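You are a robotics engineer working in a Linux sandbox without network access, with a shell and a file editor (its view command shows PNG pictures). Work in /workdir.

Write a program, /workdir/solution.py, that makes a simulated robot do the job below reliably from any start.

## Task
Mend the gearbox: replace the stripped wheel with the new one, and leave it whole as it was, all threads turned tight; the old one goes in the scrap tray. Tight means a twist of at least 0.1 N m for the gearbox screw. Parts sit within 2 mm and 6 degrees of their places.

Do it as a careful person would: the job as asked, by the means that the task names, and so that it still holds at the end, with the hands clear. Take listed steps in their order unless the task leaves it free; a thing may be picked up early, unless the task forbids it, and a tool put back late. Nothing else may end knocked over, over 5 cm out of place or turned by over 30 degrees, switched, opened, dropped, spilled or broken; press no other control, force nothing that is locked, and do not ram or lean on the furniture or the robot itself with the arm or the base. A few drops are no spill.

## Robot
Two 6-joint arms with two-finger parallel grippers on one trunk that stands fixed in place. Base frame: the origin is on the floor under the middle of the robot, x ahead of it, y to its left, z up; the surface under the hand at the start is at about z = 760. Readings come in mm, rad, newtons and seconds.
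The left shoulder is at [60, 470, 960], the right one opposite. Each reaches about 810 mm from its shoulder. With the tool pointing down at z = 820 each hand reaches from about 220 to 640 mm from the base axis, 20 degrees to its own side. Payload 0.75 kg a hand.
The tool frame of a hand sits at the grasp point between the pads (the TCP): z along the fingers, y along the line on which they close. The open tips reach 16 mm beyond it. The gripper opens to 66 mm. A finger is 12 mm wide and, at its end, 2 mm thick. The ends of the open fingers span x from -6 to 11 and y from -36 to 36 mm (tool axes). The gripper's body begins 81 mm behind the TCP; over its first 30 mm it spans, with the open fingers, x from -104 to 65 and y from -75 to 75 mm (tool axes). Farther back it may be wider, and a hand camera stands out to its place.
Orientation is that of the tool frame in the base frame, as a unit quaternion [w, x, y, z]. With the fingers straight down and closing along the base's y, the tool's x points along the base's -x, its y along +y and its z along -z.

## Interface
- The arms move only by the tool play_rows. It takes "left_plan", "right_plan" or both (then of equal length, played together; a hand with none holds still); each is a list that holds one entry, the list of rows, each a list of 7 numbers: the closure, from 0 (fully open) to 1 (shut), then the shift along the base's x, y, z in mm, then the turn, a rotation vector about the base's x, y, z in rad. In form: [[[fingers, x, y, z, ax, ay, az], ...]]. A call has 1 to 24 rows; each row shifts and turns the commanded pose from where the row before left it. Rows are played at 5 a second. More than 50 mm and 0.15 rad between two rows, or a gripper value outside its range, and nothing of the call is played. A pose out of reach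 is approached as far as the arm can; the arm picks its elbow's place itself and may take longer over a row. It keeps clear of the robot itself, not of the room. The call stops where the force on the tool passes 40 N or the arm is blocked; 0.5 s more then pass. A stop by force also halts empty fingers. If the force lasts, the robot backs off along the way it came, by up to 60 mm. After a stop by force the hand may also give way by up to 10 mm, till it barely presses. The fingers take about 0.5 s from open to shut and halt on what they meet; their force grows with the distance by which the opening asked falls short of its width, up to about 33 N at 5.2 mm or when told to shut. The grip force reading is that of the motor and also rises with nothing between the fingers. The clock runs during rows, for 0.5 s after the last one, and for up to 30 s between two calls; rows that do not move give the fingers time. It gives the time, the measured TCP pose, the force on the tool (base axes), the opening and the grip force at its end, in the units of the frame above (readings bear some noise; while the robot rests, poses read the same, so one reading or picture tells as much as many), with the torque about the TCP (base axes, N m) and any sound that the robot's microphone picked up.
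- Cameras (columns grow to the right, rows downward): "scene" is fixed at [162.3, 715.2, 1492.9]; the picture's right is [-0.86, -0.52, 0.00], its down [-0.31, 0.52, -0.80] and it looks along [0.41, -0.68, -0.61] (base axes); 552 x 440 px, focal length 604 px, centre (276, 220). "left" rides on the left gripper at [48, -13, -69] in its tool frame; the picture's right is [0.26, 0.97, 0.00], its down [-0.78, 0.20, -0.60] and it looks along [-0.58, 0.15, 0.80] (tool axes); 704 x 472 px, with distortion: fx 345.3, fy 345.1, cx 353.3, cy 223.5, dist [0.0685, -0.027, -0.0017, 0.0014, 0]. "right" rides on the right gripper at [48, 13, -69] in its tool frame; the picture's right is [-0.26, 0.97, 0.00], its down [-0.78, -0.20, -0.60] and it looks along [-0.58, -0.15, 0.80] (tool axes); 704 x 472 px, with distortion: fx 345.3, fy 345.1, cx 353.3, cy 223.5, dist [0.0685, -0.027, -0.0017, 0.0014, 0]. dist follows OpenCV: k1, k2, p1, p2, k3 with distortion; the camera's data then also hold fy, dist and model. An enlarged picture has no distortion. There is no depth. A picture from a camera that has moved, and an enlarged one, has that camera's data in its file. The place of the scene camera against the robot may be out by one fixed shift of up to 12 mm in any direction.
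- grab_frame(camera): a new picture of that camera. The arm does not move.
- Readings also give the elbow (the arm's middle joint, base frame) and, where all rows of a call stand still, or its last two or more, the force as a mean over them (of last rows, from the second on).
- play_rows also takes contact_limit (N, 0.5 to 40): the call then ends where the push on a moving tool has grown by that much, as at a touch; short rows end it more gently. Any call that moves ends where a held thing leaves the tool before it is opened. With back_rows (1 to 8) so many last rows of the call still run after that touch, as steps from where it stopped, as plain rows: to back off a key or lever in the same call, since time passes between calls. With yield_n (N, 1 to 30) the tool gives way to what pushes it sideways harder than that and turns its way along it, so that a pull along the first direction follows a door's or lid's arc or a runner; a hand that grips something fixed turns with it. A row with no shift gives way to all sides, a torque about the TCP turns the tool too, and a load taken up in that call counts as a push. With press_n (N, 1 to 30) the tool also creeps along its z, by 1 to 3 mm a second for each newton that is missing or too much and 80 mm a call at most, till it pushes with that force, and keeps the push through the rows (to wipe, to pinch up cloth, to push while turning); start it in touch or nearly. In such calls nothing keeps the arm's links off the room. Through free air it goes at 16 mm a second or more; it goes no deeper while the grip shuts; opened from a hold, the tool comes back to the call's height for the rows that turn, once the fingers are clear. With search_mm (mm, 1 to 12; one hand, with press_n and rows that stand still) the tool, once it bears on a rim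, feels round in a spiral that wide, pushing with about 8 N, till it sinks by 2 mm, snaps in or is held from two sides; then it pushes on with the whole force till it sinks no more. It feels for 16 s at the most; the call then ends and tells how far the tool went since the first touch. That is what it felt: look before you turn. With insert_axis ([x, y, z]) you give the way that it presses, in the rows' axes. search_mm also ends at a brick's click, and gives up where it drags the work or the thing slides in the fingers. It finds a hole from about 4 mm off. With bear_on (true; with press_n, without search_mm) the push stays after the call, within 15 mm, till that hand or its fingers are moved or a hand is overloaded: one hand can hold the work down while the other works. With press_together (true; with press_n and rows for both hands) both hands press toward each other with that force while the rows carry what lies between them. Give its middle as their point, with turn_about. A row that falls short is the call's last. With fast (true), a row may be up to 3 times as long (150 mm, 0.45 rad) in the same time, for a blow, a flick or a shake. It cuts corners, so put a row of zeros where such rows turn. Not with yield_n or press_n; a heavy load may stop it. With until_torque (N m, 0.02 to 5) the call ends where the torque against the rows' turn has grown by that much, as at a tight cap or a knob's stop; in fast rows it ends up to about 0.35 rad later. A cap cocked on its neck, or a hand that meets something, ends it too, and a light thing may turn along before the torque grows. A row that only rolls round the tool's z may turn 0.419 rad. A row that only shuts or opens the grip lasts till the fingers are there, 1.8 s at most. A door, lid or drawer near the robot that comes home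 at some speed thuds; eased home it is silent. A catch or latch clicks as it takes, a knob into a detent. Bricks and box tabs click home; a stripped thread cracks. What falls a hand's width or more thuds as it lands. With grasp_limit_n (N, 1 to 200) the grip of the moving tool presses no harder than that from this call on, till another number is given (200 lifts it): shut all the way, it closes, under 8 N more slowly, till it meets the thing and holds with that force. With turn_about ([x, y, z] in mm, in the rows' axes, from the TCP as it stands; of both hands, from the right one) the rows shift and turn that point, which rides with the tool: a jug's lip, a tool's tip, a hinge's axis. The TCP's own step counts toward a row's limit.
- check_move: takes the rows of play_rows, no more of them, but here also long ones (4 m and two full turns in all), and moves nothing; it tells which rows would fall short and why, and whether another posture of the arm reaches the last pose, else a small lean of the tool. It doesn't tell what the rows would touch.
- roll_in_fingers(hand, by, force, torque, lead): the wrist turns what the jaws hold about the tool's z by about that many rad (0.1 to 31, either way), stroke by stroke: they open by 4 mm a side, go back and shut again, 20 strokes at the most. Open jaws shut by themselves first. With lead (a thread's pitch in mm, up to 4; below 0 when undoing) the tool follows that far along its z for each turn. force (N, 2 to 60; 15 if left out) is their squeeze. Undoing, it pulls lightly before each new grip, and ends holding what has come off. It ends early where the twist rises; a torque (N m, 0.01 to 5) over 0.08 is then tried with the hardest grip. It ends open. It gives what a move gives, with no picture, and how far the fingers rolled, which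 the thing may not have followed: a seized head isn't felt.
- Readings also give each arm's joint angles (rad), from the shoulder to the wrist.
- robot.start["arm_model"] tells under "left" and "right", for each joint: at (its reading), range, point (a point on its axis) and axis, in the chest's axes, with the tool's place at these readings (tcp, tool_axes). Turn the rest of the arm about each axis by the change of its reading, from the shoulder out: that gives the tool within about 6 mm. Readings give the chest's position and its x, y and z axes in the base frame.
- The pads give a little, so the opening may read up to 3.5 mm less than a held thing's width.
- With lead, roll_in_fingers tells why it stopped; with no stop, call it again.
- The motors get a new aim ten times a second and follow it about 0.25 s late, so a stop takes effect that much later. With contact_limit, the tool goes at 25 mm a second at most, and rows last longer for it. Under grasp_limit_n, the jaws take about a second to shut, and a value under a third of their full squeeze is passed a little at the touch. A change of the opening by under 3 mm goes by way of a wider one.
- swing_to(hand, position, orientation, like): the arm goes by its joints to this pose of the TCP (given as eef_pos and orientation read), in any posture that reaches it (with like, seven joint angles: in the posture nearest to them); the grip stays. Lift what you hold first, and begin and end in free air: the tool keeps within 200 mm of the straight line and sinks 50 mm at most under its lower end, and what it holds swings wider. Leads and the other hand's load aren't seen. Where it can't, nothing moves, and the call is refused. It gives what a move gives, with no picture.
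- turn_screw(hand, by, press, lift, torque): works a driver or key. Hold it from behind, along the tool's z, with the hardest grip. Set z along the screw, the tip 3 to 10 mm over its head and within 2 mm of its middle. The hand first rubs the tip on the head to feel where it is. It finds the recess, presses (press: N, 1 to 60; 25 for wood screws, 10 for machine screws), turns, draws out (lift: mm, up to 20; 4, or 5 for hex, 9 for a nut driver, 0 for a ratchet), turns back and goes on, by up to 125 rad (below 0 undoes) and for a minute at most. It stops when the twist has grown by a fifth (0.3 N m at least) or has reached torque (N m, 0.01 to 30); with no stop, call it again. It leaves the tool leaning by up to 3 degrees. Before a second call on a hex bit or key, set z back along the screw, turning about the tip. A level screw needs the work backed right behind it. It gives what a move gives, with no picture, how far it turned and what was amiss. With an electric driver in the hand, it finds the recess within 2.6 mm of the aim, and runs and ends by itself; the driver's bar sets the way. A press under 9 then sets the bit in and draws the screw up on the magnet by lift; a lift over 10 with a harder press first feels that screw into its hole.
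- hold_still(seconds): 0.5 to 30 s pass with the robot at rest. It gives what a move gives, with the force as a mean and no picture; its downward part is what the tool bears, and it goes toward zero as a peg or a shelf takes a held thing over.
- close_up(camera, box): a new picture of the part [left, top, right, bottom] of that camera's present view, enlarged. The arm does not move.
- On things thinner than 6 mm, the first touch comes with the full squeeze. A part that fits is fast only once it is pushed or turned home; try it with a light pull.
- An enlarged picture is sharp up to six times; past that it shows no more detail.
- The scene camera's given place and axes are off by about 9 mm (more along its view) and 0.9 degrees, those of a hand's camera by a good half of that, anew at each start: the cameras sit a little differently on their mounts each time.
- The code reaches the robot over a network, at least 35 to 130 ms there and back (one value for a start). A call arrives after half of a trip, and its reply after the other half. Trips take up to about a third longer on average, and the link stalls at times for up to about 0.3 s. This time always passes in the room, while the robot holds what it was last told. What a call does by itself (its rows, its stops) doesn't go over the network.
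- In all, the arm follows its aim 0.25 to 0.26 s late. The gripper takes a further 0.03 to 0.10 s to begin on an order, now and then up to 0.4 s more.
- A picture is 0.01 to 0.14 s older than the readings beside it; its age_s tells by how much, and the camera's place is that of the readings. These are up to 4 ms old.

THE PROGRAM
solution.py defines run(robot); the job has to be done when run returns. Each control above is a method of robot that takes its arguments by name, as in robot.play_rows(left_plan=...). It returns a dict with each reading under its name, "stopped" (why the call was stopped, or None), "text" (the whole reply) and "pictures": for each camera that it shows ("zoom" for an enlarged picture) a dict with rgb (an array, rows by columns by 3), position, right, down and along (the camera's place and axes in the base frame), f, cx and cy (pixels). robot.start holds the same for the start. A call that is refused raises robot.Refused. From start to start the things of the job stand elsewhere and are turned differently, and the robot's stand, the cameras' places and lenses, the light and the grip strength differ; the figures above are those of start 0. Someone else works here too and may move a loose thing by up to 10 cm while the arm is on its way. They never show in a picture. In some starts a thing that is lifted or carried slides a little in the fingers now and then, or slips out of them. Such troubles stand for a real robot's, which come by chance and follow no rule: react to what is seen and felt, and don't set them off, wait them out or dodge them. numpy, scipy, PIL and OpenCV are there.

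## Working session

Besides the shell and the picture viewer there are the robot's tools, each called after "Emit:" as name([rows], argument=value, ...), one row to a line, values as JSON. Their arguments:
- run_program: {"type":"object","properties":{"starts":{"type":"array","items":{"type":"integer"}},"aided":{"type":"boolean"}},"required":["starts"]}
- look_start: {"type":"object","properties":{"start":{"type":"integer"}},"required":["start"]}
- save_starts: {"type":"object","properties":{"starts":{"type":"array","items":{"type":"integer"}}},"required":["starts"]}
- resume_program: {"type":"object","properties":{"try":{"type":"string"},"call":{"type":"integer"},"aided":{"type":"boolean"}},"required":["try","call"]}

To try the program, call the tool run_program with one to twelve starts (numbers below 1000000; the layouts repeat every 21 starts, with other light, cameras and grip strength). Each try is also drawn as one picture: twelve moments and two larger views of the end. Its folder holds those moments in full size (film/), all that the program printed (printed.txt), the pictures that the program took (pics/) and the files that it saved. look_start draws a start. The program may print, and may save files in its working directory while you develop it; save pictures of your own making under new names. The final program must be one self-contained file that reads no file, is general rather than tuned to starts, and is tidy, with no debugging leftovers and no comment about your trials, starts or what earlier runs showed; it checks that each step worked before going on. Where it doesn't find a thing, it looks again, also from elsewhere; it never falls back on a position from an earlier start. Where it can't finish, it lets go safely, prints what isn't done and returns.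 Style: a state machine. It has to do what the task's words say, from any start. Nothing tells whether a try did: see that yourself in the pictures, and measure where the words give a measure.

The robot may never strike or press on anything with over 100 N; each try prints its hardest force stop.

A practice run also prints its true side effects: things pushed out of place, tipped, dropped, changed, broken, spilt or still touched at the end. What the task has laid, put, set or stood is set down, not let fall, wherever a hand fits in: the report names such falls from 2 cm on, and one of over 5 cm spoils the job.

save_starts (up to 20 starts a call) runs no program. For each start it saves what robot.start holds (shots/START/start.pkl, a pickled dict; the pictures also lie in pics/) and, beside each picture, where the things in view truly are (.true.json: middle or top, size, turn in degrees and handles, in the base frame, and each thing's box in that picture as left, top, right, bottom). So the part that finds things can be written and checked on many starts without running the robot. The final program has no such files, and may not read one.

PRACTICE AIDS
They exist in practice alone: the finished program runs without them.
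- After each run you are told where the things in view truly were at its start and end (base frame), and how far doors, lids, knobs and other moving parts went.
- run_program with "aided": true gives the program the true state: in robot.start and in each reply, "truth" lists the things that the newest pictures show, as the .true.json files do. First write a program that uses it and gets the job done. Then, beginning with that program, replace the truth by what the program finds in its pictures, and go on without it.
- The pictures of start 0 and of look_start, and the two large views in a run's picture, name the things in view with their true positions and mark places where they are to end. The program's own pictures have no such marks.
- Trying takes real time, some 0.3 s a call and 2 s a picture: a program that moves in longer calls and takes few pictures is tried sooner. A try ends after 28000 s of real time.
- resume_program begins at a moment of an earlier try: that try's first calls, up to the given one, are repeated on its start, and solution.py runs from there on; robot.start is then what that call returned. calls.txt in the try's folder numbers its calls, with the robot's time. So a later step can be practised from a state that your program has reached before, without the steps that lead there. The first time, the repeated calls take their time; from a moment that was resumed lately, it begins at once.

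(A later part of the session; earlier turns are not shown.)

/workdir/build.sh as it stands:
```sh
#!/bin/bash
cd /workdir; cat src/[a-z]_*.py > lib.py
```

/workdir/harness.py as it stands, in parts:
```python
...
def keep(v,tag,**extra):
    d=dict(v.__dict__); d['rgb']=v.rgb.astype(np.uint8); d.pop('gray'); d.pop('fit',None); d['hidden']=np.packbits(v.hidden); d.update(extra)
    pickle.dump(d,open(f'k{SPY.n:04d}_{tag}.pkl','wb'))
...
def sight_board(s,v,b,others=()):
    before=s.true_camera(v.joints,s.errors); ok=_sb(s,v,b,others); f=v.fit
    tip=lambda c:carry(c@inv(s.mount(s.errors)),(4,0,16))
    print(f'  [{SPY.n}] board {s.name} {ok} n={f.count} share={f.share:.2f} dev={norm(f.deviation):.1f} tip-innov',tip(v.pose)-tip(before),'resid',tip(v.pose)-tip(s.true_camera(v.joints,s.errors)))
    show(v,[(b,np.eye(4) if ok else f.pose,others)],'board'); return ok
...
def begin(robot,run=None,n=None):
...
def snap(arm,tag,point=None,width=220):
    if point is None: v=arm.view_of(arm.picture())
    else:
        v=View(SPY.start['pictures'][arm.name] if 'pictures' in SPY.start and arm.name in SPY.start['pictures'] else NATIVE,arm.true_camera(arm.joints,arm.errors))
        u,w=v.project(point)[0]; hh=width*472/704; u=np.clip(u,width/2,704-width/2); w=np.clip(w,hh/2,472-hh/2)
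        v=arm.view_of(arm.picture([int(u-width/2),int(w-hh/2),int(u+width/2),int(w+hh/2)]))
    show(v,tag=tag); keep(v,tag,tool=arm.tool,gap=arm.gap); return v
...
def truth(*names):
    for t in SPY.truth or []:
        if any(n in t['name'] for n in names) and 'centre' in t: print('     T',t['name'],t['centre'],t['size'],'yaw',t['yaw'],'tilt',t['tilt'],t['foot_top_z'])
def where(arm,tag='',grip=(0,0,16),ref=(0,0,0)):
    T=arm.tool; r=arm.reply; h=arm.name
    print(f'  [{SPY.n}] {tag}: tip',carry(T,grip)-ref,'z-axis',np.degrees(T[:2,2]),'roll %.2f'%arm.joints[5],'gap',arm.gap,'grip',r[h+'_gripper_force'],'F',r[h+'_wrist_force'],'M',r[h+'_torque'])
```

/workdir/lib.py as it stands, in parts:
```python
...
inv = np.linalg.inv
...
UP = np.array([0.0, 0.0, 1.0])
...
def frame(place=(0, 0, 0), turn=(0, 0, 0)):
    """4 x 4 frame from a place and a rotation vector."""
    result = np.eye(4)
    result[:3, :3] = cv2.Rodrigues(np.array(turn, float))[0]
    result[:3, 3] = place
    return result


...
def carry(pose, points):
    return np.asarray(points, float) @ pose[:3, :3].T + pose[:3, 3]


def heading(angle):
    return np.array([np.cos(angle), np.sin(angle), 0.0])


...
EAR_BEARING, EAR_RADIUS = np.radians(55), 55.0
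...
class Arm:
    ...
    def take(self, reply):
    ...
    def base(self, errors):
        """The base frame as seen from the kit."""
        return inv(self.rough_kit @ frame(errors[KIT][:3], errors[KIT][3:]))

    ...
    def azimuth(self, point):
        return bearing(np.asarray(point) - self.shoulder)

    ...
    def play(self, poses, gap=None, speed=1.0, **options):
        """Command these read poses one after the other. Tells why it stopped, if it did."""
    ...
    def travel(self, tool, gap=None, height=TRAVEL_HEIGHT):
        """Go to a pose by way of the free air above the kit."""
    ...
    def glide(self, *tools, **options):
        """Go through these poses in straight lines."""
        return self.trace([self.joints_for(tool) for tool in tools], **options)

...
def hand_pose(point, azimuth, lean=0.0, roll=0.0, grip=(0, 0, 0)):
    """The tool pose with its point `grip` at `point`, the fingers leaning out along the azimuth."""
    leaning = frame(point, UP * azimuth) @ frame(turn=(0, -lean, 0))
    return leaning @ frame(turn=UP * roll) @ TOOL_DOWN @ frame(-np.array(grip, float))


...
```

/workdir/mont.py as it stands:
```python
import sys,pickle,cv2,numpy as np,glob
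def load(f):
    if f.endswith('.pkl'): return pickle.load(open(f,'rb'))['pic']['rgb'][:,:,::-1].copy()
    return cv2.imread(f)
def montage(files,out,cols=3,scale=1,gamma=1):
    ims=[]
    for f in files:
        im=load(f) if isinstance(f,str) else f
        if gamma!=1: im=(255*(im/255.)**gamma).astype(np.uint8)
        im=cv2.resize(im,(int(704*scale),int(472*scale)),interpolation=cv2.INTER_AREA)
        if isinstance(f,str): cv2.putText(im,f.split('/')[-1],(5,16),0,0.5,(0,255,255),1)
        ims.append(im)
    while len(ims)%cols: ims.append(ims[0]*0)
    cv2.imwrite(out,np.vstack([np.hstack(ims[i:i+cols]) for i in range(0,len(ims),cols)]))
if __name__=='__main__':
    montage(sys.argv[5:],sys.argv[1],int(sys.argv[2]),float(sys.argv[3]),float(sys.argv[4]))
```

```bash
cd /workdir; sed -n '120,155p' runs/015_start0/calls.txt | cut -c1-200; python3 - <<'E'
import pickle,numpy as np
L=pickle.load(open('runs/015_start0/log.pkl','rb'))
for n,name,k,r in L:
    if name=='play_rows' and n>138:
        rows=np.array(k['right_plan'][0]); print(n,len(rows),rows[:,6].sum().round(2),rows[-1,0],r['time_s'],r['right_joint angles'][-1],r['right_finger_gap'],r['right_torque'],r['right_wrist_force'])
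print(L[-3][3]['text'])
E
```

```text
120 303.0 s play_rows
121 308.6 s play_rows
122 310.7 s play_rows
123 311.5 s play_rows
124 317.7 s play_rows
125 319.0 s play_rows
126 324.4 s play_rows
127 326.6 s play_rows
128 327.9 s play_rows
129 334.1 s play_rows
130 338.9 s play_rows
131 340.1 s play_rows
132 345.6 s play_rows
133 347.7 s play_rows
134 349.0 s play_rows
135 356.4 s play_rows
136 361.6 s play_rows
137 362.9 s play_rows
138 368.3 s play_rows
139 370.5 s play_rows
140 371.7 s play_rows
141 380.0 s play_rows
142 383.5 s play_rows
143 384.8 s play_rows
144 390.3 s play_rows
145 392.9 s play_rows
146 393.7 s play_rows
147 399.6 s play_rows
148 401.3 s play_rows
149 402.6 s play_rows
150 408.0 s play_rows
151 410.8 s play_rows
152 412.0 s play_rows
153 417.5 s play_rows
154 419.9 s play_rows
155 421.2 s play_rows
139 8 0.72 0.7727272727272727 370.5 -2.885 14.8 [-0.15, 0.0, 0.13] [2.0, 0.0, 6.5]
140 1 0.01 1.0 371.7 -2.887 9.6 [-0.15, 0.02, -0.06] [6.1, 7.2, 1.5]
141 24 -3.63 1.0 380.0 0.747 9.6 [0.17, 0.05, 0.09] [-0.2, -0.3, -0.8]
142 11 -2.17 1.0 383.5 2.901 9.6 [-0.05, -0.11, 0.14] [8.3, 8.6, 2.1]
143 1 0.01 0.7954545454545454 384.8 2.896 13.6 [0.03, -0.15, -0.07] [-2.9, -5.0, -0.8]
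144 24 4.34 0.7727272727272727 390.3 -1.414 14.7 [0.05, -0.05, -0.13] [3.2, 5.1, -2.5]
145 10 1.44 0.7727272727272727 392.9 -2.887 14.7 [-0.21, -0.06, 0.08] [3.7, 3.3, 10.3]
146 1 0.01 1.0 393.7 -2.89 9.8 [0.16, -0.21, -0.08] [-4.3, -7.7, -2.6]
147 24 -4.71 1.0 399.6 1.808 8.8 [-0.04, 0.05, 0.22] [3.4, 5.5, 0.7]
148 6 -1.09 1.0 401.3 2.901 3.0 [-0.09, -0.16, -0.11] [11.9, 16.4, -0.3]
149 1 0.02 0.7954545454545454 402.6 2.904 13.9 [0.3, -0.11, -0.28] [-8.4, -9.1, -3.0]
150 24 4.21 0.7727272727272727 408.0 -1.292 12.8 [-0.12, -0.05, -0.14] [16.0, 15.3, -5.6]
151 11 1.56 0.7727272727272727 410.8 -2.894 14.8 [-0.15, 0.04, 0.1] [3.9, 4.0, 9.7]
152 1 0.01 1.0 412.0 -2.901 9.8 [0.12, -0.24, -0.06] [-6.3, -10.0, -0.8]
153 24 -4.83 1.0 417.5 1.923 9.5 [-0.14, -0.06, 0.22] [6.8, 7.9, 3.7]
154 7 -0.97 1.0 419.9 2.878 8.2 [-0.2, -0.13, 0.22] [10.0, 12.9, 1.2]
155 1 0.02 0.7954545454545454 421.2 2.873 13.5 [0.03, -0.09, -0.05] [-7.3, -8.5, -0.2]
time_s: 417.5
left_eef_pos: [304.1, 347.6, 1045.0]
left_orientation: [0.001, 0.253, 0.967, 0.004]
left_wrist_force: [-0.6, 0.1, 0.8]
left_torque: [0.01, -0.02, -0.04]
left_finger_gap: 66.0
left_gripper_force: 0.2
left_joint angles: [0.471, -0.283, 0.0, 1.92, -0.009, 1.506, -0.04]
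left_elbow: [36.5, 482.3, 1265.9]
right_eef_pos: [371.2, -54.3, 833.5]
right_orientation: [-0.016, 0.488, 0.872, -0.008]
right_wrist_force: [6.8, 7.9, 3.7]
right_torque: [-0.14, -0.06, 0.22]
right_finger_gap: 9.5
right_gripper_force: 33.1
right_joint angles: [0.916, 0.73, 0.0, 1.22, 0.033, 1.211, 1.923]
right_elbow: [207.9, -272.4, 1142.7]
right joints allow a turn about the tool's z of: [1.047, -4.887]
chest position: [-0.1, 0.1, 960.1]
chest axes: [[1.0, 0.0, 0.0001], [0.0, 1.0, 0.0], [-0.0001, 0.0, 1.0]]
```

```bash
cd /workdir; cat > solution.py <<'E'
import sys; sys.path.insert(0,'/workdir')
from harness import *
def series(job,a,S,steps,way=-1):
    T0=a.tool; A0=a.aim; q0=a.joints[5]
    B=a.base(a.errors); c=a.read[:3,3]+(S+UP*45-T0[:3,3]); ang=0
    for d in steps:
        ang+=way*d
        a.play([frame(c,UP*ang)@frame(-c)@A0])
        r=a.reply; h=a.name
        print('  cmd %.3f got %.3f lag %.1f  Mz %.2f F'%(abs(ang),abs(a.joints[5]-q0),1e3*(abs(ang)-abs(a.joints[5]-q0)),r[h+'_torque'][2]),r[h+'_wrist_force'],'head',carry(inv(a.tool),S+UP*45)[:2],'gap',a.gap)
@guarded
def run(robot):
    job=begin(robot,'015_start0',152)
    S=-55*heading(EAR_BEARING); a=job.arms['right']
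    snap(a,'a',S+UP*45,150); truth('gearbox screw')
    series(job,a,S,[0.01]*12+[0.03]*8)
    snap(a,'a',S+UP*45,150); truth('gearbox screw')
    series(job,a,S,[0.1]*8)
    snap(a,'a',S+UP*45,150); truth('gearbox screw')
    series(job,a,S,[0.03]*8+[0.1]*12,way=1)
    snap(a,'a',S+UP*45,150); truth('gearbox screw')
E
./build.sh
```

```text
(no output)
```

Emit:
resume_program(try="015_start0", call=152, aided=true)

```text
start 0: the program ran to its end; ended at 455 s after 52 calls; force stops 0; side effects: gb screw1 is still touched; picture: runs/016_start0/film.png
truly, at the start (base frame, mm): wheel middle [479.0, 178.0, 786.0], turned 69.0 degrees; gearbox cover middle [405.0, -10.0, 824.0], turned -125.0 degrees; gearbox screw middle [437.0, 35.0, 812.0], turned -90.0 degrees; gearbox screw middle [374.0, -55.0, 812.0], turned -90.0 degrees; scrap top [500.0, -280.0, 776.0], turned -90.0 degrees; yellow stubby screwdriver middle [375.0, -261.0, 820.0], turned 96.0 degrees; spare wiper motor middle [423.0, -69.0, 802.0], turned -90.0 degrees; gearbox kit board middle [445.0, -30.0, 784.0], turned -90.0 degrees; scrap tray middle [500.0, -280.0, 785.0], turned -90.0 degrees; red motor switch middle [638.0, -260.0, 878.0], turned to 12.0 degrees (shut -12.0, open 12.0); black switch box middle [638.0, -260.0, 865.0], turned -90.0 degrees
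truly, at the end (base frame, mm): wheel middle [479.0, 179.0, 786.0], turned 69.0 degrees; gearbox cover middle [403.0, -11.0, 824.0], turned -124.0 degrees; gearbox screw middle [372.0, -57.0, 812.0], turned 137.0 degrees; spare wiper motor middle [422.0, -70.0, 802.0], turned -89.0 degrees; gearbox kit board middle [445.0, -30.0, 784.0], turned -90.0 degrees; yellow stubby screwdriver middle [375.0, -261.0, 820.0], turned 96.0 degrees; scrap tray middle [500.0, -280.0, 785.0], turned -90.0 degrees; red battery lead middle [693.0, -100.0, 880.0]; black switch box middle [638.0, -260.0, 865.0], turned -90.0 degrees; red motor switch middle [638.0, -260.0, 878.0], turned to 12.0 degrees (shut -12.0, open 12.0); red crocodile clip middle [759.0, -128.0, 963.0], turned -85.0 degrees; lead battery middle [793.0, -131.0, 908.0], turned -85.0 degrees; red supply lead middle [650.0, -400.0, 861.0]; black battery lead middle [751.0, -277.0, 895.0]
truly, parts that move: red motor switch turns from -12 (shut) to 12 (open) degrees: 12 at the start, 12 to 12 on the way, 12 at the end
 head [ 1.16 -1.04] gap 9.8
  cmd 0.300 got 0.312 lag -11.8  Mz 0.11 F [4.3, 4.0, 1.6] head [ 1.02 -1.06] gap 9.8
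  cmd 0.400 got 0.419 lag -18.7  Mz 0.11 F [3.3, 3.7, -0.2] head [ 0.81 -1.4 ] gap 9.8
  cmd 0.500 got 0.524 lag -23.8  Mz 0.10 F [4.6, 5.8, 0.7] head [ 0.76 -1.43] gap 9.8
  cmd 0.600 got 0.628 lag -27.9  Mz 0.11 F [4.2, 5.0, 0.3] head [ 0.63 -1.65] gap 9.8
  cmd 0.700 got 0.730 lag -29.6  Mz 0.10 F [5.5, 7.5, 0.8] head [ 0.39 -1.75] gap 9.8
  cmd 0.800 got 0.838 lag -37.6  Mz 0.10 F [3.3, 2.8, -1.9] head [ 0.12 -1.68] gap 9.8
     T gearbox screw [372.0, -56.0, 812.0] [11.0, 11.0, 15.0] yaw 63.0 tilt 0 [805.0, 820.0]
  cmd 0.030 got 0.018 lag 11.8  Mz -0.11 F [5.9, 7.6, -0.5] head [ 0.16 -1.59] gap 9.8
  cmd 0.060 got 0.042 lag 18.2  Mz -0.14 F [4.7, 7.7, -1.5] head [ 0.14 -1.56] gap 9.8
  cmd 0.090 got 0.073 lag 16.8  Mz -0.13 F [5.4, 7.2, 0.4] head [ 0.26 -1.57] gap 9.8
  cmd 0.120 got 0.112 lag 7.5  Mz -0.08 F [6.5, 8.4, 1.8] head [ 0.3  -1.56] gap 9.8
  cmd 0.150 got 0.140 lag 10.1  Mz -0.11 F [3.7, 4.9, 0.0] head [ 0.28 -1.5 ] gap 9.8
  cmd 0.180 got 0.169 lag 10.5  Mz -0.15 F [3.7, 5.1, 0.0] head [ 0.34 -1.42] gap 9.8
  cmd 0.210 got 0.201 lag 8.7  Mz -0.10 F [5.4, 7.0, 1.1] head [ 0.56 -1.38] gap 9.8
  cmd 0.240 got 0.231 lag 9.3  Mz -0.13 F [3.3, 4.7, -0.6] head [ 0.63 -1.45] gap 9.8
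  cmd 0.340 got 0.337 lag 2.8  Mz -0.12 F [1.0, 0.0, -0.1] head [ 0.7  -1.45] gap 9.8
  cmd 0.440 got 0.440 lag 0.1  Mz -0.07 F [1.4, 1.6, 0.6] head [ 0.86 -1.29] gap 9.8
  cmd 0.540 got 0.552 lag -12.1  Mz -0.08 F [-2.3, -4.0, 0.5] head [ 1.05 -1.16] gap 9.8
  cmd 0.640 got 0.651 lag -11.1  Mz -0.09 F [-5.5, -7.2, -1.0] head [ 1.36 -1.32] gap 9.8
  cmd 0.740 got 0.761 lag -21.0  Mz -0.10 F [-6.4, -8.5, 0.1] head [ 1.56 -1.23] gap 9.8
  cmd 0.840 got 0.857 lag -17.2  Mz -0.11 F [-5.3, -6.2, 0.0] head [ 1.67 -1.12] gap 9.8
  cmd 0.940 got 0.962 lag -22.3  Mz -0.10 F [-6.0, -7.5, -0.1] head [ 1.91 -0.61] gap 9.8
  cmd 1.040 got 1.074 lag -33.8  Mz -0.08 F [-5.2, -8.3, 0.4] head [ 1.93 -0.61] gap 9.8
  cmd 1.140 got 1.168 lag -27.8  Mz -0.14 F [0.3, -1.9, -1.4] head [ 1.79 -0.36] gap 9.8
  cmd 1.240 got 1.271 lag -31.0  Mz -0.09 F [-5.7, -8.9, 0.4] head [ 1.95 -0.04] gap 9.8
  cmd 1.340 got 1.348 lag -7.5  Mz -0.15 F [-6.4, -9.6, 0.1] head [2.   0.09] gap 9.8
  cmd 1.440 got 1.348 lag 91.9  Mz -0.18 F [-4.1, -9.4, 0.7] head [2.17 0.04] gap 9.8
     T gearbox screw [372.0, -57.0, 812.0] [11.0, 11.0, 15.0] yaw 137.0 tilt 0 [805.0, 820.0]
END calls 204 t 454.9
```

```bash
cd /workdir; cat runs/016_start0/printed.txt
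```

```text
     T gearbox screw [372.0, -56.0, 812.0] [11.0, 11.0, 15.0] yaw 128.0 tilt 0 [805.0, 820.0]
  cmd 0.010 got 0.000 lag 9.9  Mz 0.01 F [-0.9, -3.3, -0.6] head [ 2.02 -0.35] gap 9.8
  cmd 0.020 got 0.002 lag 17.8  Mz 0.19 F [-1.1, -3.0, -0.4] head [ 1.97 -0.33] gap 9.8
  cmd 0.030 got 0.014 lag 16.2  Mz 0.12 F [0.2, -2.9, -0.2] head [ 1.99 -0.22] gap 9.8
  cmd 0.040 got 0.018 lag 22.1  Mz 0.15 F [-1.6, -3.0, 0.3] head [ 1.98 -0.24] gap 9.8
  cmd 0.050 got 0.030 lag 20.1  Mz 0.14 F [-0.9, -2.0, 1.0] head [ 1.87 -0.54] gap 9.8
  cmd 0.060 got 0.042 lag 18.1  Mz 0.14 F [0.2, -2.0, -0.3] head [ 1.88 -0.54] gap 9.8
  cmd 0.070 got 0.062 lag 8.2  Mz 0.06 F [-0.1, -1.6, -0.5] head [ 1.96 -0.36] gap 9.8
  cmd 0.080 got 0.067 lag 13.0  Mz 0.14 F [7.6, 6.9, 3.8] head [ 1.66 -0.3 ] gap 9.8
  cmd 0.090 got 0.077 lag 13.0  Mz 0.14 F [-1.0, -0.9, -0.2] head [ 1.67 -0.35] gap 9.8
  cmd 0.100 got 0.090 lag 10.1  Mz 0.11 F [-0.3, -0.5, -0.5] head [ 1.65 -0.35] gap 9.8
  cmd 0.110 got 0.093 lag 17.2  Mz 0.18 F [4.0, 1.9, 0.0] head [ 1.65 -0.35] gap 9.8
  cmd 0.120 got 0.112 lag 8.2  Mz 0.10 F [0.1, -1.2, 0.0] head [ 1.58 -0.44] gap 9.8
  cmd 0.150 got 0.133 lag 17.2  Mz 0.16 F [4.1, 2.7, 0.9] head [ 1.57 -0.47] gap 9.8
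  cmd 0.180 got 0.175 lag 4.6  Mz 0.11 F [1.4, -0.5, 0.2] head [ 1.61 -0.49] gap 9.8
  cmd 0.210 got 0.196 lag 14.1  Mz 0.15 F [5.8, 4.9, 0.4] head [ 1.59 -0.42] gap 9.8
  cmd 0.240 got 0.233 lag 6.8  Mz 0.11 F [5.1, 7.4, 3.0] head [ 1.57 -0.58] gap 9.8
  cmd 0.270 got 0.261 lag 9.1  Mz 0.14 F [3.6, 4.0, 0.9] head [ 1.6 -0.6] gap 9.8
  cmd 0.300 got 0.295 lag 4.8  Mz 0.09 F [-1.3, -3.2, -0.1] head [ 1.52 -0.78] gap 9.8
  cmd 0.330 got 0.323 lag 6.9  Mz 0.11 F [-2.5, -3.5, -1.3] head [ 1.43 -0.88] gap 9.8
  cmd 0.360 got 0.353 lag 6.5  Mz 0.09 F [-1.6, -3.6, -1.0] head [ 1.42 -0.96] gap 9.8
     T gearbox screw [372.0, -56.0, 812.0] [11.0, 11.0, 15.0] yaw 108.0 tilt 0 [805.0, 820.0]
  cmd 0.100 got 0.106 lag -6.3  Mz 0.07 F [4.8, 7.1, 2.7] head [ 1.19 -0.83] gap 9.8
  cmd 0.200 got 0.212 lag -12.3  Mz 0.06 F [0.3, -1.1, 0.5] head [ 1.16 -1.04] gap 9.8
  cmd 0.300 got 0.312 lag -11.8  Mz 0.11 F [4.3, 4.0, 1.6] head [ 1.02 -1.06] gap 9.8
  cmd 0.400 got 0.419 lag -18.7  Mz 0.11 F [3.3, 3.7, -0.2] head [ 0.81 -1.4 ] gap 9.8
  cmd 0.500 got 0.524 lag -23.8  Mz 0.10 F [4.6, 5.8, 0.7] head [ 0.76 -1.43] gap 9.8
  cmd 0.600 got 0.628 lag -27.9  Mz 0.11 F [4.2, 5.0, 0.3] head [ 0.63 -1.65] gap 9.8
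  cmd 0.700 got 0.730 lag -29.6  Mz 0.10 F [5.5, 7.5, 0.8] head [ 0.39 -1.75] gap 9.8
  cmd 0.800 got 0.838 lag -37.6  Mz 0.10 F [3.3, 2.8, -1.9] head [ 0.12 -1.68] gap 9.8
     T gearbox screw [372.0, -56.0, 812.0] [11.0, 11.0, 15.0] yaw 63.0 tilt 0 [805.0, 820.0]
  cmd 0.030 got 0.018 lag 11.8  Mz -0.11 F [5.9, 7.6, -0.5] head [ 0.16 -1.59] gap 9.8
  cmd 0.060 got 0.042 lag 18.2  Mz -0.14 F [4.7, 7.7, -1.5] head [ 0.14 -1.56] gap 9.8
  cmd 0.090 got 0.073 lag 16.8  Mz -0.13 F [5.4, 7.2, 0.4] head [ 0.26 -1.57] gap 9.8
  cmd 0.120 got 0.112 lag 7.5  Mz -0.08 F [6.5, 8.4, 1.8] head [ 0.3  -1.56] gap 9.8
  cmd 0.150 got 0.140 lag 10.1  Mz -0.11 F [3.7, 4.9, 0.0] head [ 0.28 -1.5 ] gap 9.8
  cmd 0.180 got 0.169 lag 10.5  Mz -0.15 F [3.7, 5.1, 0.0] head [ 0.34 -1.42] gap 9.8
  cmd 0.210 got 0.201 lag 8.7  Mz -0.10 F [5.4, 7.0, 1.1] head [ 0.56 -1.38] gap 9.8
  cmd 0.240 got 0.231 lag 9.3  Mz -0.13 F [3.3, 4.7, -0.6] head [ 0.63 -1.45] gap 9.8
  cmd 0.340 got 0.337 lag 2.8  Mz -0.12 F [1.0, 0.0, -0.1] head [ 0.7  -1.45] gap 9.8
  cmd 0.440 got 0.440 lag 0.1  Mz -0.07 F [1.4, 1.6, 0.6] head [ 0.86 -1.29] gap 9.8
  cmd 0.540 got 0.552 lag -12.1  Mz -0.08 F [-2.3, -4.0, 0.5] head [ 1.05 -1.16] gap 9.8
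  cmd 0.640 got 0.651 lag -11.1  Mz -0.09 F [-5.5, -7.2, -1.0] head [ 1.36 -1.32] gap 9.8
  cmd 0.740 got 0.761 lag -21.0  Mz -0.10 F [-6.4, -8.5, 0.1] head [ 1.56 -1.23] gap 9.8
  cmd 0.840 got 0.857 lag -17.2  Mz -0.11 F [-5.3, -6.2, 0.0] head [ 1.67 -1.12] gap 9.8
  cmd 0.940 got 0.962 lag -22.3  Mz -0.10 F [-6.0, -7.5, -0.1] head [ 1.91 -0.61] gap 9.8
  cmd 1.040 got 1.074 lag -33.8  Mz -0.08 F [-5.2, -8.3, 0.4] head [ 1.93 -0.61] gap 9.8
  cmd 1.140 got 1.168 lag -27.8  Mz -0.14 F [0.3, -1.9, -1.4] head [ 1.79 -0.36] gap 9.8
  cmd 1.240 got 1.271 lag -31.0  Mz -0.09 F [-5.7, -8.9, 0.4] head [ 1.95 -0.04] gap 9.8
  cmd 1.340 got 1.348 lag -7.5  Mz -0.15 F [-6.4, -9.6, 0.1] head [2.   0.09] gap 9.8
  cmd 1.440 got 1.348 lag 91.9  Mz -0.18 F [-4.1, -9.4, 0.7] head [2.17 0.04] gap 9.8
     T gearbox screw [372.0, -57.0, 812.0] [11.0, 11.0, 15.0] yaw 137.0 tilt 0 [805.0, 820.0]
END calls 204 t 454.9
```

```bash
cd /workdir; cat > solution.py <<'E'
import sys; sys.path.insert(0,'/workdir')
from harness import *
def series(job,a,S,steps,way=-1):
    T0=a.tool; A0=a.aim; q0=a.joints[5]
    B=a.base(a.errors); c=a.read[:3,3]+(S+UP*45-T0[:3,3]); ang=0
    for d in steps:
        ang+=way*d
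        a.play([frame(c,UP*ang)@frame(-c)@A0])
        r=a.reply; h=a.name
        print('  cmd %.3f got %.3f Mz %.2f F'%(abs(ang),abs(a.joints[5]-q0),r[h+'_torque'][2]),r[h+'_wrist_force'],'head',carry(inv(a.tool),S+UP*45),'gap',a.gap)
@guarded
def run(robot):
    job=begin(robot,'015_start0',152)
    S=-55*heading(EAR_BEARING); a=job.arms['right']
    T0=a.tool
    a.glide(*[frame(S,UP*-x)@frame(-S)@T0 for x in np.arange(1,11)*0.38],slack=0.03)
    snap(a,'a',S+UP*45,150); truth('gearbox screw')
    for k in range(4):
        series(job,a,S,[0.05]*8)
        snap(a,'a',S+UP*45,150); truth('gearbox screw')
    series(job,a,S,[0.05]*10,way=1)
    snap(a,'a',S+UP*45,150); truth('gearbox screw')
E
./build.sh
```

```text
(no output)
```

Emit:
resume_program(try="015_start0", call=152, aided=true)

```text
start 0: the program ran to its end; ended at 454 s after 49 calls; force stops 0; side effects: gb screw1 is still touched; picture: runs/017_start0/film.png
truly, at the start (base frame, mm): wheel middle [479.0, 178.0, 786.0], turned 69.0 degrees; gearbox cover middle [405.0, -10.0, 824.0], turned -125.0 degrees; gearbox screw middle [437.0, 35.0, 812.0], turned -90.0 degrees; gearbox screw middle [374.0, -55.0, 812.0], turned -90.0 degrees; scrap top [500.0, -280.0, 776.0], turned -90.0 degrees; yellow stubby screwdriver middle [375.0, -261.0, 820.0], turned 96.0 degrees; spare wiper motor middle [423.0, -69.0, 802.0], turned -90.0 degrees; gearbox kit board middle [445.0, -30.0, 784.0], turned -90.0 degrees; scrap tray middle [500.0, -280.0, 785.0], turned -90.0 degrees; red motor switch middle [638.0, -260.0, 878.0], turned to 12.0 degrees (shut -12.0, open 12.0); black switch box middle [638.0, -260.0, 865.0], turned -90.0 degrees
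truly, at the end (base frame, mm): wheel middle [479.0, 179.0, 786.0], turned 69.0 degrees; gearbox cover middle [403.0, -11.0, 824.0], turned -124.0 degrees; gearbox screw middle [372.0, -57.0, 812.0], turned -129.0 degrees; scrap top [500.0, -280.0, 776.0], turned -90.0 degrees; spare wiper motor middle [422.0, -70.0, 802.0], turned -89.0 degrees; gearbox kit board middle [445.0, -30.0, 784.0], turned -90.0 degrees; scrap tray middle [500.0, -280.0, 785.0], turned -90.0 degrees; red battery lead middle [693.0, -100.0, 880.0]; black switch box middle [638.0, -260.0, 865.0], turned -90.0 degrees; red motor switch middle [638.0, -260.0, 878.0], turned to 12.0 degrees (shut -12.0, open 12.0); red crocodile clip middle [759.0, -128.0, 963.0], turned -85.0 degrees; lead battery middle [793.0, -131.0, 908.0], turned -85.0 degrees; red supply lead middle [650.0, -400.0, 861.0]; black battery lead middle [751.0, -277.0, 895.0]
truly, parts that move: red motor switch turns from -12 (shut) to 12 (open) degrees: 12 at the start, 12 to 12 on the way, 12 at the end
15.0] yaw -132.0 tilt 0 [804.0, 819.0]
  cmd 0.050 got 0.060 Mz 0.10 F [4.6, 9.5, -0.9] head [-0.47 -0.01 15.5 ] gap 9.3
  cmd 0.100 got 0.103 Mz 0.12 F [7.5, 12.0, 0.1] head [-0.36 -0.08 15.37] gap 9.3
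  cmd 0.150 got 0.157 Mz 0.08 F [2.0, 3.3, -1.5] head [-0.35  0.12 15.52] gap 9.3
  cmd 0.200 got 0.199 Mz 0.20 F [5.4, 8.4, -2.1] head [-0.28  0.   15.58] gap 9.3
  cmd 0.250 got 0.251 Mz 0.18 F [5.2, 9.1, -1.8] head [-0.23  0.04 15.56] gap 9.3
  cmd 0.300 got 0.307 Mz 0.11 F [6.6, 11.3, -1.2] head [-0.14 -0.   15.64] gap 9.3
  cmd 0.350 got 0.358 Mz 0.14 F [5.5, 11.3, -2.1] head [ 0.2   0.02 15.61] gap 9.3
  cmd 0.400 got 0.409 Mz 0.12 F [9.2, 14.5, -1.9] head [ 0.17  0.08 15.56] gap 9.3
     T gearbox screw [373.0, -55.0, 811.0] [11.0, 11.0, 15.0] yaw -148.0 tilt 0 [804.0, 819.0]
  cmd 0.050 got 0.052 Mz 0.16 F [3.5, 8.3, -4.4] head [ 0.43  0.04 15.47] gap 9.3
  cmd 0.100 got 0.099 Mz 0.13 F [3.1, 7.0, -3.5] head [ 0.85  0.1  15.38] gap 9.3
  cmd 0.150 got 0.150 Mz 0.11 F [3.2, 6.1, -3.7] head [ 1.34  0.69 15.7 ] gap 9.3
  cmd 0.200 got 0.206 Mz 0.11 F [8.0, 14.2, -1.5] head [ 1.66  0.77 15.39] gap 9.2
  cmd 0.250 got 0.256 Mz 0.11 F [5.3, 10.1, -3.3] head [ 2.21  0.72 15.73] gap 9.2
  cmd 0.300 got 0.310 Mz 0.10 F [9.2, 15.1, -2.1] head [ 2.45  0.6  15.66] gap 9.3
  cmd 0.350 got 0.354 Mz 0.21 F [5.9, 9.9, -3.4] head [ 2.64  0.64 15.61] gap 9.2
  cmd 0.400 got 0.403 Mz 0.19 F [5.9, 9.7, -3.2] head [ 2.77  0.85 15.57] gap 9.3
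     T gearbox screw [373.0, -56.0, 812.0] [11.0, 11.0, 15.0] yaw -151.0 tilt 0 [804.0, 819.0]
  cmd 0.050 got 0.028 Mz -0.14 F [3.6, 8.2, -4.1] head [ 2.98  0.81 15.54] gap 9.2
  cmd 0.100 got 0.081 Mz -0.19 F [2.9, 7.5, -3.8] head [ 3.33  0.92 15.71] gap 9.2
  cmd 0.150 got 0.131 Mz -0.18 F [0.6, 4.1, -4.3] head [ 3.39  0.95 15.77] gap 9.2
  cmd 0.200 got 0.185 Mz -0.16 F [0.9, 5.3, -3.0] head [ 3.94  1.63 15.65] gap 9.2
  cmd 0.250 got 0.232 Mz -0.19 F [3.1, 5.8, -2.4] head [ 3.92  1.68 15.67] gap 8.7
  cmd 0.300 got 0.285 Mz -0.14 F [2.8, 6.2, -2.6] head [ 3.69  1.73 15.59] gap 8.8
  cmd 0.350 got 0.335 Mz -0.13 F [-1.2, 0.4, -2.9] head [ 3.61  1.86 15.6 ] gap 8.8
  cmd 0.400 got 0.384 Mz -0.13 F [-1.3, 1.2, -3.8] head [ 3.45  1.89 15.67] gap 8.8
  cmd 0.450 got 0.434 Mz -0.13 F [-3.5, -1.6, -4.1] head [ 3.52  2.08 15.82] gap 8.8
  cmd 0.500 got 0.485 Mz -0.10 F [-6.6, -6.5, -4.9] head [ 3.42  2.21 15.83] gap 8.8
     T gearbox screw [372.0, -57.0, 812.0] [11.0, 11.0, 15.0] yaw -129.0 tilt 0 [804.0, 819.0]
END calls 201 t 454.0
```

```bash
cd /workdir; head -22 runs/017_start0/printed.txt
```

```text
     T gearbox screw [373.0, -55.0, 813.0] [11.0, 11.0, 15.0] yaw -87.0 tilt 1 [805.0, 821.0]
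  cmd 0.050 got 0.054 Mz 0.15 F [-6.9, -9.0, -1.6] head [-0.18  0.   16.42] gap 9.7
  cmd 0.100 got 0.106 Mz 0.12 F [-8.5, -12.0, -2.1] head [-0.13 -0.09 16.59] gap 9.4
  cmd 0.150 got 0.159 Mz 0.09 F [-8.9, -11.1, -1.9] head [ 0.15 -0.43 16.99] gap 9.4
  cmd 0.200 got 0.209 Mz 0.09 F [1.9, 1.9, 0.5] head [ 0.31 -0.57 16.86] gap 9.4
  cmd 0.250 got 0.262 Mz 0.06 F [0.7, 0.6, 1.6] head [ 0.2  -0.63 16.86] gap 9.3
  cmd 0.300 got 0.317 Mz 0.07 F [3.0, 5.6, 2.1] head [-0.12 -0.52 16.09] gap 9.3
  cmd 0.350 got 0.359 Mz 0.17 F [2.1, 2.3, 0.2] head [-0.07 -0.43 16.01] gap 9.3
  cmd 0.400 got 0.412 Mz 0.07 F [5.0, 7.5, 1.7] head [-0.3  -0.24 15.61] gap 9.3
     T gearbox screw [373.0, -55.0, 812.0] [11.0, 11.0, 15.0] yaw -109.0 tilt 0 [804.0, 819.0]
  cmd 0.050 got 0.052 Mz 0.10 F [4.7, 7.4, 2.5] head [-0.28 -0.02 15.45] gap 9.3
  cmd 0.100 got 0.096 Mz 0.09 F [-0.6, -1.0, -0.9] head [-0.48 -0.06 15.53] gap 9.3
  cmd 0.150 got 0.150 Mz 0.14 F [-0.7, -0.1, -0.2] head [-0.51 -0.1  15.5 ] gap 9.3
  cmd 0.200 got 0.195 Mz 0.07 F [0.2, 1.8, -0.6] head [-0.48 -0.11 15.59] gap 9.3
  cmd 0.250 got 0.249 Mz 0.11 F [1.0, 2.5, -0.5] head [-0.39  0.   15.55] gap 9.3
  cmd 0.300 got 0.295 Mz 0.10 F [6.3, 10.1, 1.1] head [-0.4  -0.15 15.49] gap 9.3
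  cmd 0.350 got 0.344 Mz 0.10 F [6.5, 10.9, 0.9] head [-0.36 -0.16 15.5 ] gap 9.3
  cmd 0.400 got 0.394 Mz 0.11 F [6.1, 11.2, 1.3] head [-0.38 -0.08 15.5 ] gap 9.3
     T gearbox screw [373.0, -55.0, 812.0] [11.0, 11.0, 15.0] yaw -132.0 tilt 0 [804.0, 819.0]
  cmd 0.050 got 0.060 Mz 0.10 F [4.6, 9.5, -0.9] head [-0.47 -0.01 15.5 ] gap 9.3
  cmd 0.100 got 0.103 Mz 0.12 F [7.5, 12.0, 0.1] head [-0.36 -0.08 15.37] gap 9.3
  cmd 0.150 got 0.157 Mz 0.08 F [2.0, 3.3, -1.5] head [-0.35  0.12 15.52] gap 9.3
```

```bash
cd /workdir; cat > solution.py <<'E'
import sys; sys.path.insert(0,'/workdir')
from harness import *
@guarded
def run(robot):
    job=begin(robot,'015_start0',152)
    S=-55*heading(EAR_BEARING); a=job.arms['right']
    for by,tq in((7,0.1),(2,0.1),(2,0.15),(2,0.3),(2,0.05)):
        r=job.robot.roll_in_fingers(hand='right',by=by,force=33,torque=tq,lead=1); a.take(r)
        where(a,ref=S); snap(a,'a',S+UP*45,150); truth('gearbox screw')
E
./build.sh
```

```text
(no output)
```

Emit:
resume_program(try="015_start0", call=152, aided=true)

```text
start 0: the program ran to its end; ended at 499 s after 10 calls; force stops 0; side effects: none; picture: runs/018_start0/film.png
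truly, at the start (base frame, mm): wheel middle [479.0, 178.0, 786.0], turned 69.0 degrees; gearbox cover middle [405.0, -10.0, 824.0], turned -125.0 degrees; gearbox screw middle [437.0, 35.0, 812.0], turned -90.0 degrees; gearbox screw middle [374.0, -55.0, 812.0], turned -90.0 degrees; scrap top [500.0, -280.0, 776.0], turned -90.0 degrees; yellow stubby screwdriver middle [375.0, -261.0, 820.0], turned 96.0 degrees; spare wiper motor middle [423.0, -69.0, 802.0], turned -90.0 degrees; gearbox kit board middle [445.0, -30.0, 784.0], turned -90.0 degrees; scrap tray middle [500.0, -280.0, 785.0], turned -90.0 degrees; red motor switch middle [638.0, -260.0, 878.0], turned to 12.0 degrees (shut -12.0, open 12.0); black switch box middle [638.0, -260.0, 865.0], turned -90.0 degrees
truly, at the end (base frame, mm): wheel middle [479.0, 179.0, 786.0], turned 69.0 degrees; gearbox cover middle [406.0, -9.0, 824.0], turned -126.0 degrees; gearbox screw middle [374.0, -54.0, 812.0], turned 101.0 degrees; spare wiper motor middle [423.0, -69.0, 802.0], turned -91.0 degrees; gearbox kit board middle [445.0, -30.0, 784.0], turned -90.0 degrees; scrap tray middle [500.0, -280.0, 785.0], turned -90.0 degrees; red battery lead middle [693.0, -100.0, 880.0]; black switch box middle [638.0, -260.0, 865.0], turned -90.0 degrees; red motor switch middle [638.0, -260.0, 878.0], turned to 12.0 degrees (shut -12.0, open 12.0); red crocodile clip middle [759.0, -128.0, 963.0], turned -85.0 degrees; lead battery middle [793.0, -131.0, 908.0], turned -85.0 degrees; red supply lead middle [650.0, -400.0, 861.0]; black battery lead middle [751.0, -277.0, 895.0]
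truly, parts that move: red motor switch turns from -12 (shut) to 12 (open) degrees: 12 at the start, 12 to 12 on the way, 12 at the end
  [153] STOP roll_in_fingers: the twist at the wrist rose to the torque asked for
  [153] roll_in_fingers: fingers rolled: 0.227 / strokes: 2 / stopped: the twist at the wrist rose to the torque asked for
  [153] : tip [-10.64 -11.08  44.97] z-axis [-2.02 -1.12] roll -1.98 gap 53.9 grip 0.1 F [-5.1, -8.9, 10.4] M [0.13, -0.09, -0.04]
     T gearbox screw [374.0, -54.0, 812.0] [11.0, 11.0, 15.0] yaw 110.0 tilt 0 [805.0, 820.0]
  [155] STOP roll_in_fingers: the grip shut on nothing
  [155] roll_in_fingers: fingers rolled: 0.14 / strokes: 1 / stopped: the grip shut on nothing
  [155] : tip [-6.65  2.6  49.4 ] z-axis [-0.61  1.23] roll -0.68 gap 0.0 grip 23.4 F [-5.0, -6.1, 1.3] M [0.02, -0.07, 0.03]
     T gearbox screw [374.0, -54.0, 812.0] [11.0, 11.0, 15.0] yaw 101.0 tilt 0 [805.0, 820.0]
  [157] STOP roll_in_fingers: the jaws are shut, and hold nothing
  [157] roll_in_fingers: fingers rolled: 0.0 / strokes: 0 / stopped: the jaws are shut, and hold nothing
  [157] : tip [-6.68  2.72 49.42] z-axis [-0.6   1.24] roll -0.68 gap 0.0 grip 23.6 F [-4.4, -5.4, 0.3] M [0.05, -0.09, 0.0]
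     T gearbox screw [374.0, -54.0, 812.0] [11.0, 11.0, 15.0] yaw 101.0 tilt 0 [805.0, 820.0]
  [159] STOP roll_in_fingers: the jaws are shut, and hold nothing
  [159] roll_in_fingers: fingers rolled: 0.0 / strokes: 0 / stopped: the jaws are shut, and hold nothing
  [159] : tip [-6.58  2.93 49.4 ] z-axis [-0.6   1.25] roll -0.68 gap 0.0 grip 23.4 F [-3.5, -5.1, 1.4] M [0.05, -0.05, 0.01]
     T gearbox screw [374.0, -54.0, 812.0] [11.0, 11.0, 15.0] yaw 101.0 tilt 0 [805.0, 820.0]
  [161] STOP roll_in_fingers: the jaws are shut, and hold nothing
  [161] roll_in_fingers: fingers rolled: 0.0 / strokes: 0 / stopped: the jaws are shut, and hold nothing
  [161] : tip [-6.6   2.98 49.34] z-axis [-0.6   1.25] roll -0.68 gap 0.0 grip 23.6 F [-3.4, -4.9, 0.4] M [0.04, -0.11, 0.03]
     T gearbox screw [374.0, -54.0, 812.0] [11.0, 11.0, 15.0] yaw 101.0 tilt 0 [805.0, 820.0]
END calls 162 t 498.8
```

```bash
cd /workdir; cat runs/018_start0/printed.txt;  python3 mont.py v/m.png 3 0.7 0.8 runs/018_start0/v0*.jpg
```

```text
  [153] STOP roll_in_fingers: the twist at the wrist rose to the torque asked for
  [153] roll_in_fingers: fingers rolled: 0.227 / strokes: 2 / stopped: the twist at the wrist rose to the torque asked for
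  [153] : tip [-10.64 -11.08  44.97] z-axis [-2.02 -1.12] roll -1.98 gap 53.9 grip 0.1 F [-5.1, -8.9, 10.4] M [0.13, -0.09, -0.04]
     T gearbox screw [374.0, -54.0, 812.0] [11.0, 11.0, 15.0] yaw 110.0 tilt 0 [805.0, 820.0]
  [155] STOP roll_in_fingers: the grip shut on nothing
  [155] roll_in_fingers: fingers rolled: 0.14 / strokes: 1 / stopped: the grip shut on nothing
  [155] : tip [-6.65  2.6  49.4 ] z-axis [-0.61  1.23] roll -0.68 gap 0.0 grip 23.4 F [-5.0, -6.1, 1.3] M [0.02, -0.07, 0.03]
     T gearbox screw [374.0, -54.0, 812.0] [11.0, 11.0, 15.0] yaw 101.0 tilt 0 [805.0, 820.0]
  [157] STOP roll_in_fingers: the jaws are shut, and hold nothing
  [157] roll_in_fingers: fingers rolled: 0.0 / strokes: 0 / stopped: the jaws are shut, and hold nothing
  [157] : tip [-6.68  2.72 49.42] z-axis [-0.6   1.24] roll -0.68 gap 0.0 grip 23.6 F [-4.4, -5.4, 0.3] M [0.05, -0.09, 0.0]
     T gearbox screw [374.0, -54.0, 812.0] [11.0, 11.0, 15.0] yaw 101.0 tilt 0 [805.0, 820.0]
  [159] STOP roll_in_fingers: the jaws are shut, and hold nothing
  [159] roll_in_fingers: fingers rolled: 0.0 / strokes: 0 / stopped: the jaws are shut, and hold nothing
  [159] : tip [-6.58  2.93 49.4 ] z-axis [-0.6   1.25] roll -0.68 gap 0.0 grip 23.4 F [-3.5, -5.1, 1.4] M [0.05, -0.05, 0.01]
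     T gearbox screw [374.0, -54.0, 812.0] [11.0, 11.0, 15.0] yaw 101.0 tilt 0 [805.0, 820.0]
  [161] STOP roll_in_fingers: the jaws are shut, and hold nothing
  [161] roll_in_fingers: fingers rolled: 0.0 / strokes: 0 / stopped: the jaws are shut, and hold nothing
  [161] : tip [-6.6   2.98 49.34] z-axis [-0.6   1.25] roll -0.68 gap 0.0 grip 23.6 F [-3.4, -4.9, 0.4] M [0.04, -0.11, 0.03]
     T gearbox screw [374.0, -54.0, 812.0] [11.0, 11.0, 15.0] yaw 101.0 tilt 0 [805.0, 820.0]
END calls 162 t 498.8
```

View /workdir/v/m.png

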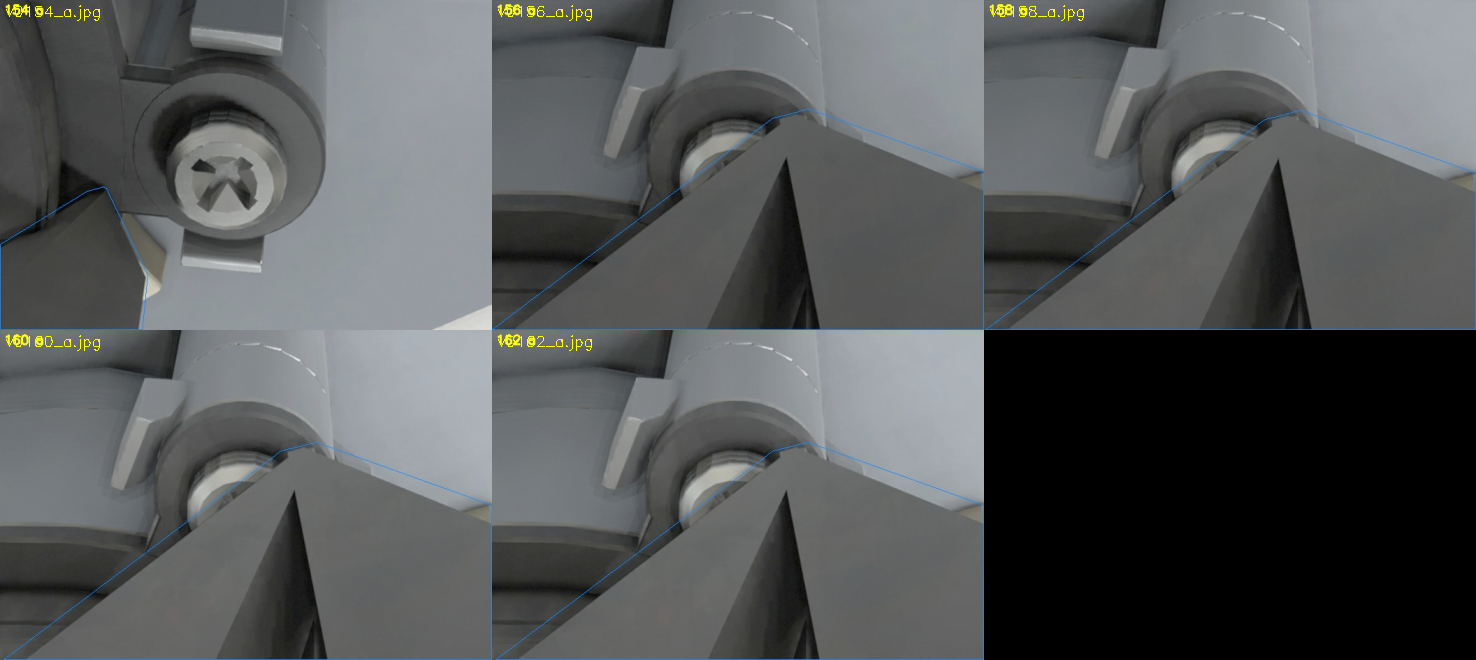

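```bash
cd /workdir; python3 - <<'E'
import json,glob
for s in (0,3,16):
  for f in sorted(glob.glob(f'shots/{s}/pics/*right*.true.json')):
    d=json.load(open(f)); d=d if isinstance(d,list) else d.get('things',d)
    for t in d:
        if 'driver' in t['name'] or 'motor' in t['name'] and s==0: print(s,t)
E
python3 mont.py v/m.png 2 1 0.8 runs/013_start0/v0004_board.jpg runs/013_start0/v0006_board.jpg runs/013_start0/v0009_board.jpg runs/013_start0/v0011_board.jpg
```

```text
0 {'name': 'yellow stubby screwdriver', 'centre': [375.0, -261.0, 820.0], 'size': [95.0, 36.0, 33.0], 'yaw': 96.0, 'tilt': 83, 'foot_top_z': [771.0, 869.0], 'handles': [[375.0, -265.0, 846.0]], 'box': [217, 168, 260, 200]}
0 {'name': 'spare wiper motor', 'centre': [423.0, -69.0, 802.0], 'size': [229.0, 128.0, 61.0], 'yaw': -90.0, 'tilt': 0, 'foot_top_z': [771.0, 833.0], 'box': [338, 98, 531, 241]}
0 {'name': 'red motor switch', 'centre': [638.0, -260.0, 878.0], 'handles': [[638.0, -261.0, 881.0]], 'moves': 'turns', 'axis': [1.0, 0.0, 0.0], 'pivot': [638.0, -260.0, 876.0], 'now': 12.0, 'shut_open': [-12.0, 12.0], 'box': [303, 358, 325, 368]}
3 {'name': 'yellow stubby screwdriver', 'centre': [325.0, -161.0, 820.0], 'size': [95.0, 36.0, 33.0], 'yaw': 96.0, 'tilt': 83, 'foot_top_z': [771.0, 869.0], 'handles': [[325.0, -165.0, 846.0]], 'box': [140, 33, 229, 109]}
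16 {'name': 'yellow stubby screwdriver', 'centre': [375.0, -111.0, 820.0], 'size': [95.0, 36.0, 33.0], 'yaw': 96.0, 'tilt': 83, 'foot_top_z': [771.0, 869.0], 'handles': [[375.0, -115.0, 846.0]], 'box': [200, 98, 267, 167]}
```

View /workdir/v/m.png

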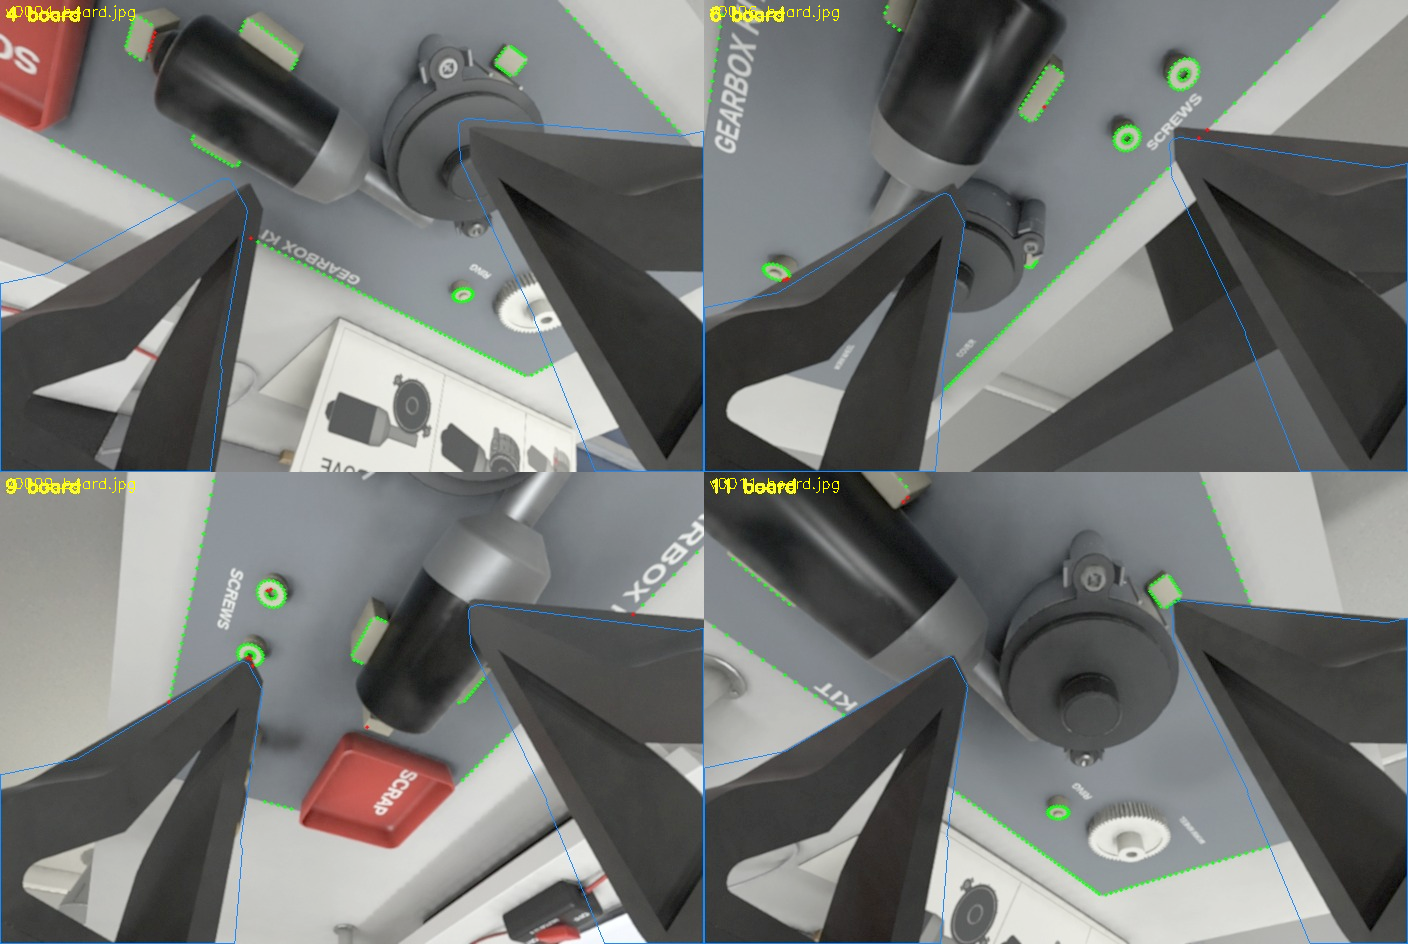

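```bash
cd /workdir; cat > solution.py <<'E'
import sys; sys.path.insert(0,'/workdir')
from harness import *
@guarded
def run(robot):
    job=begin(robot,'/workdir/runs/013_start0/ck0024_located.pkl')
    a=job.arms['right']; a.in_step=True
    D=np.array([-30,-252,60.])
    for roll,dist in ((0,70),(1.57,70),(-1.57,70),(2.8,70)):
        T=hand_pose(D*[1,1,0]+UP*135,a.azimuth(D),roll=roll)@frame((dist,0,0))
        a.travel(T,gap=66); v=snap(a,'d'); a.sight_board(v,job.board); keep(v,'d')
    truth('driver')
E
./build.sh
```

```text
(no output)
```

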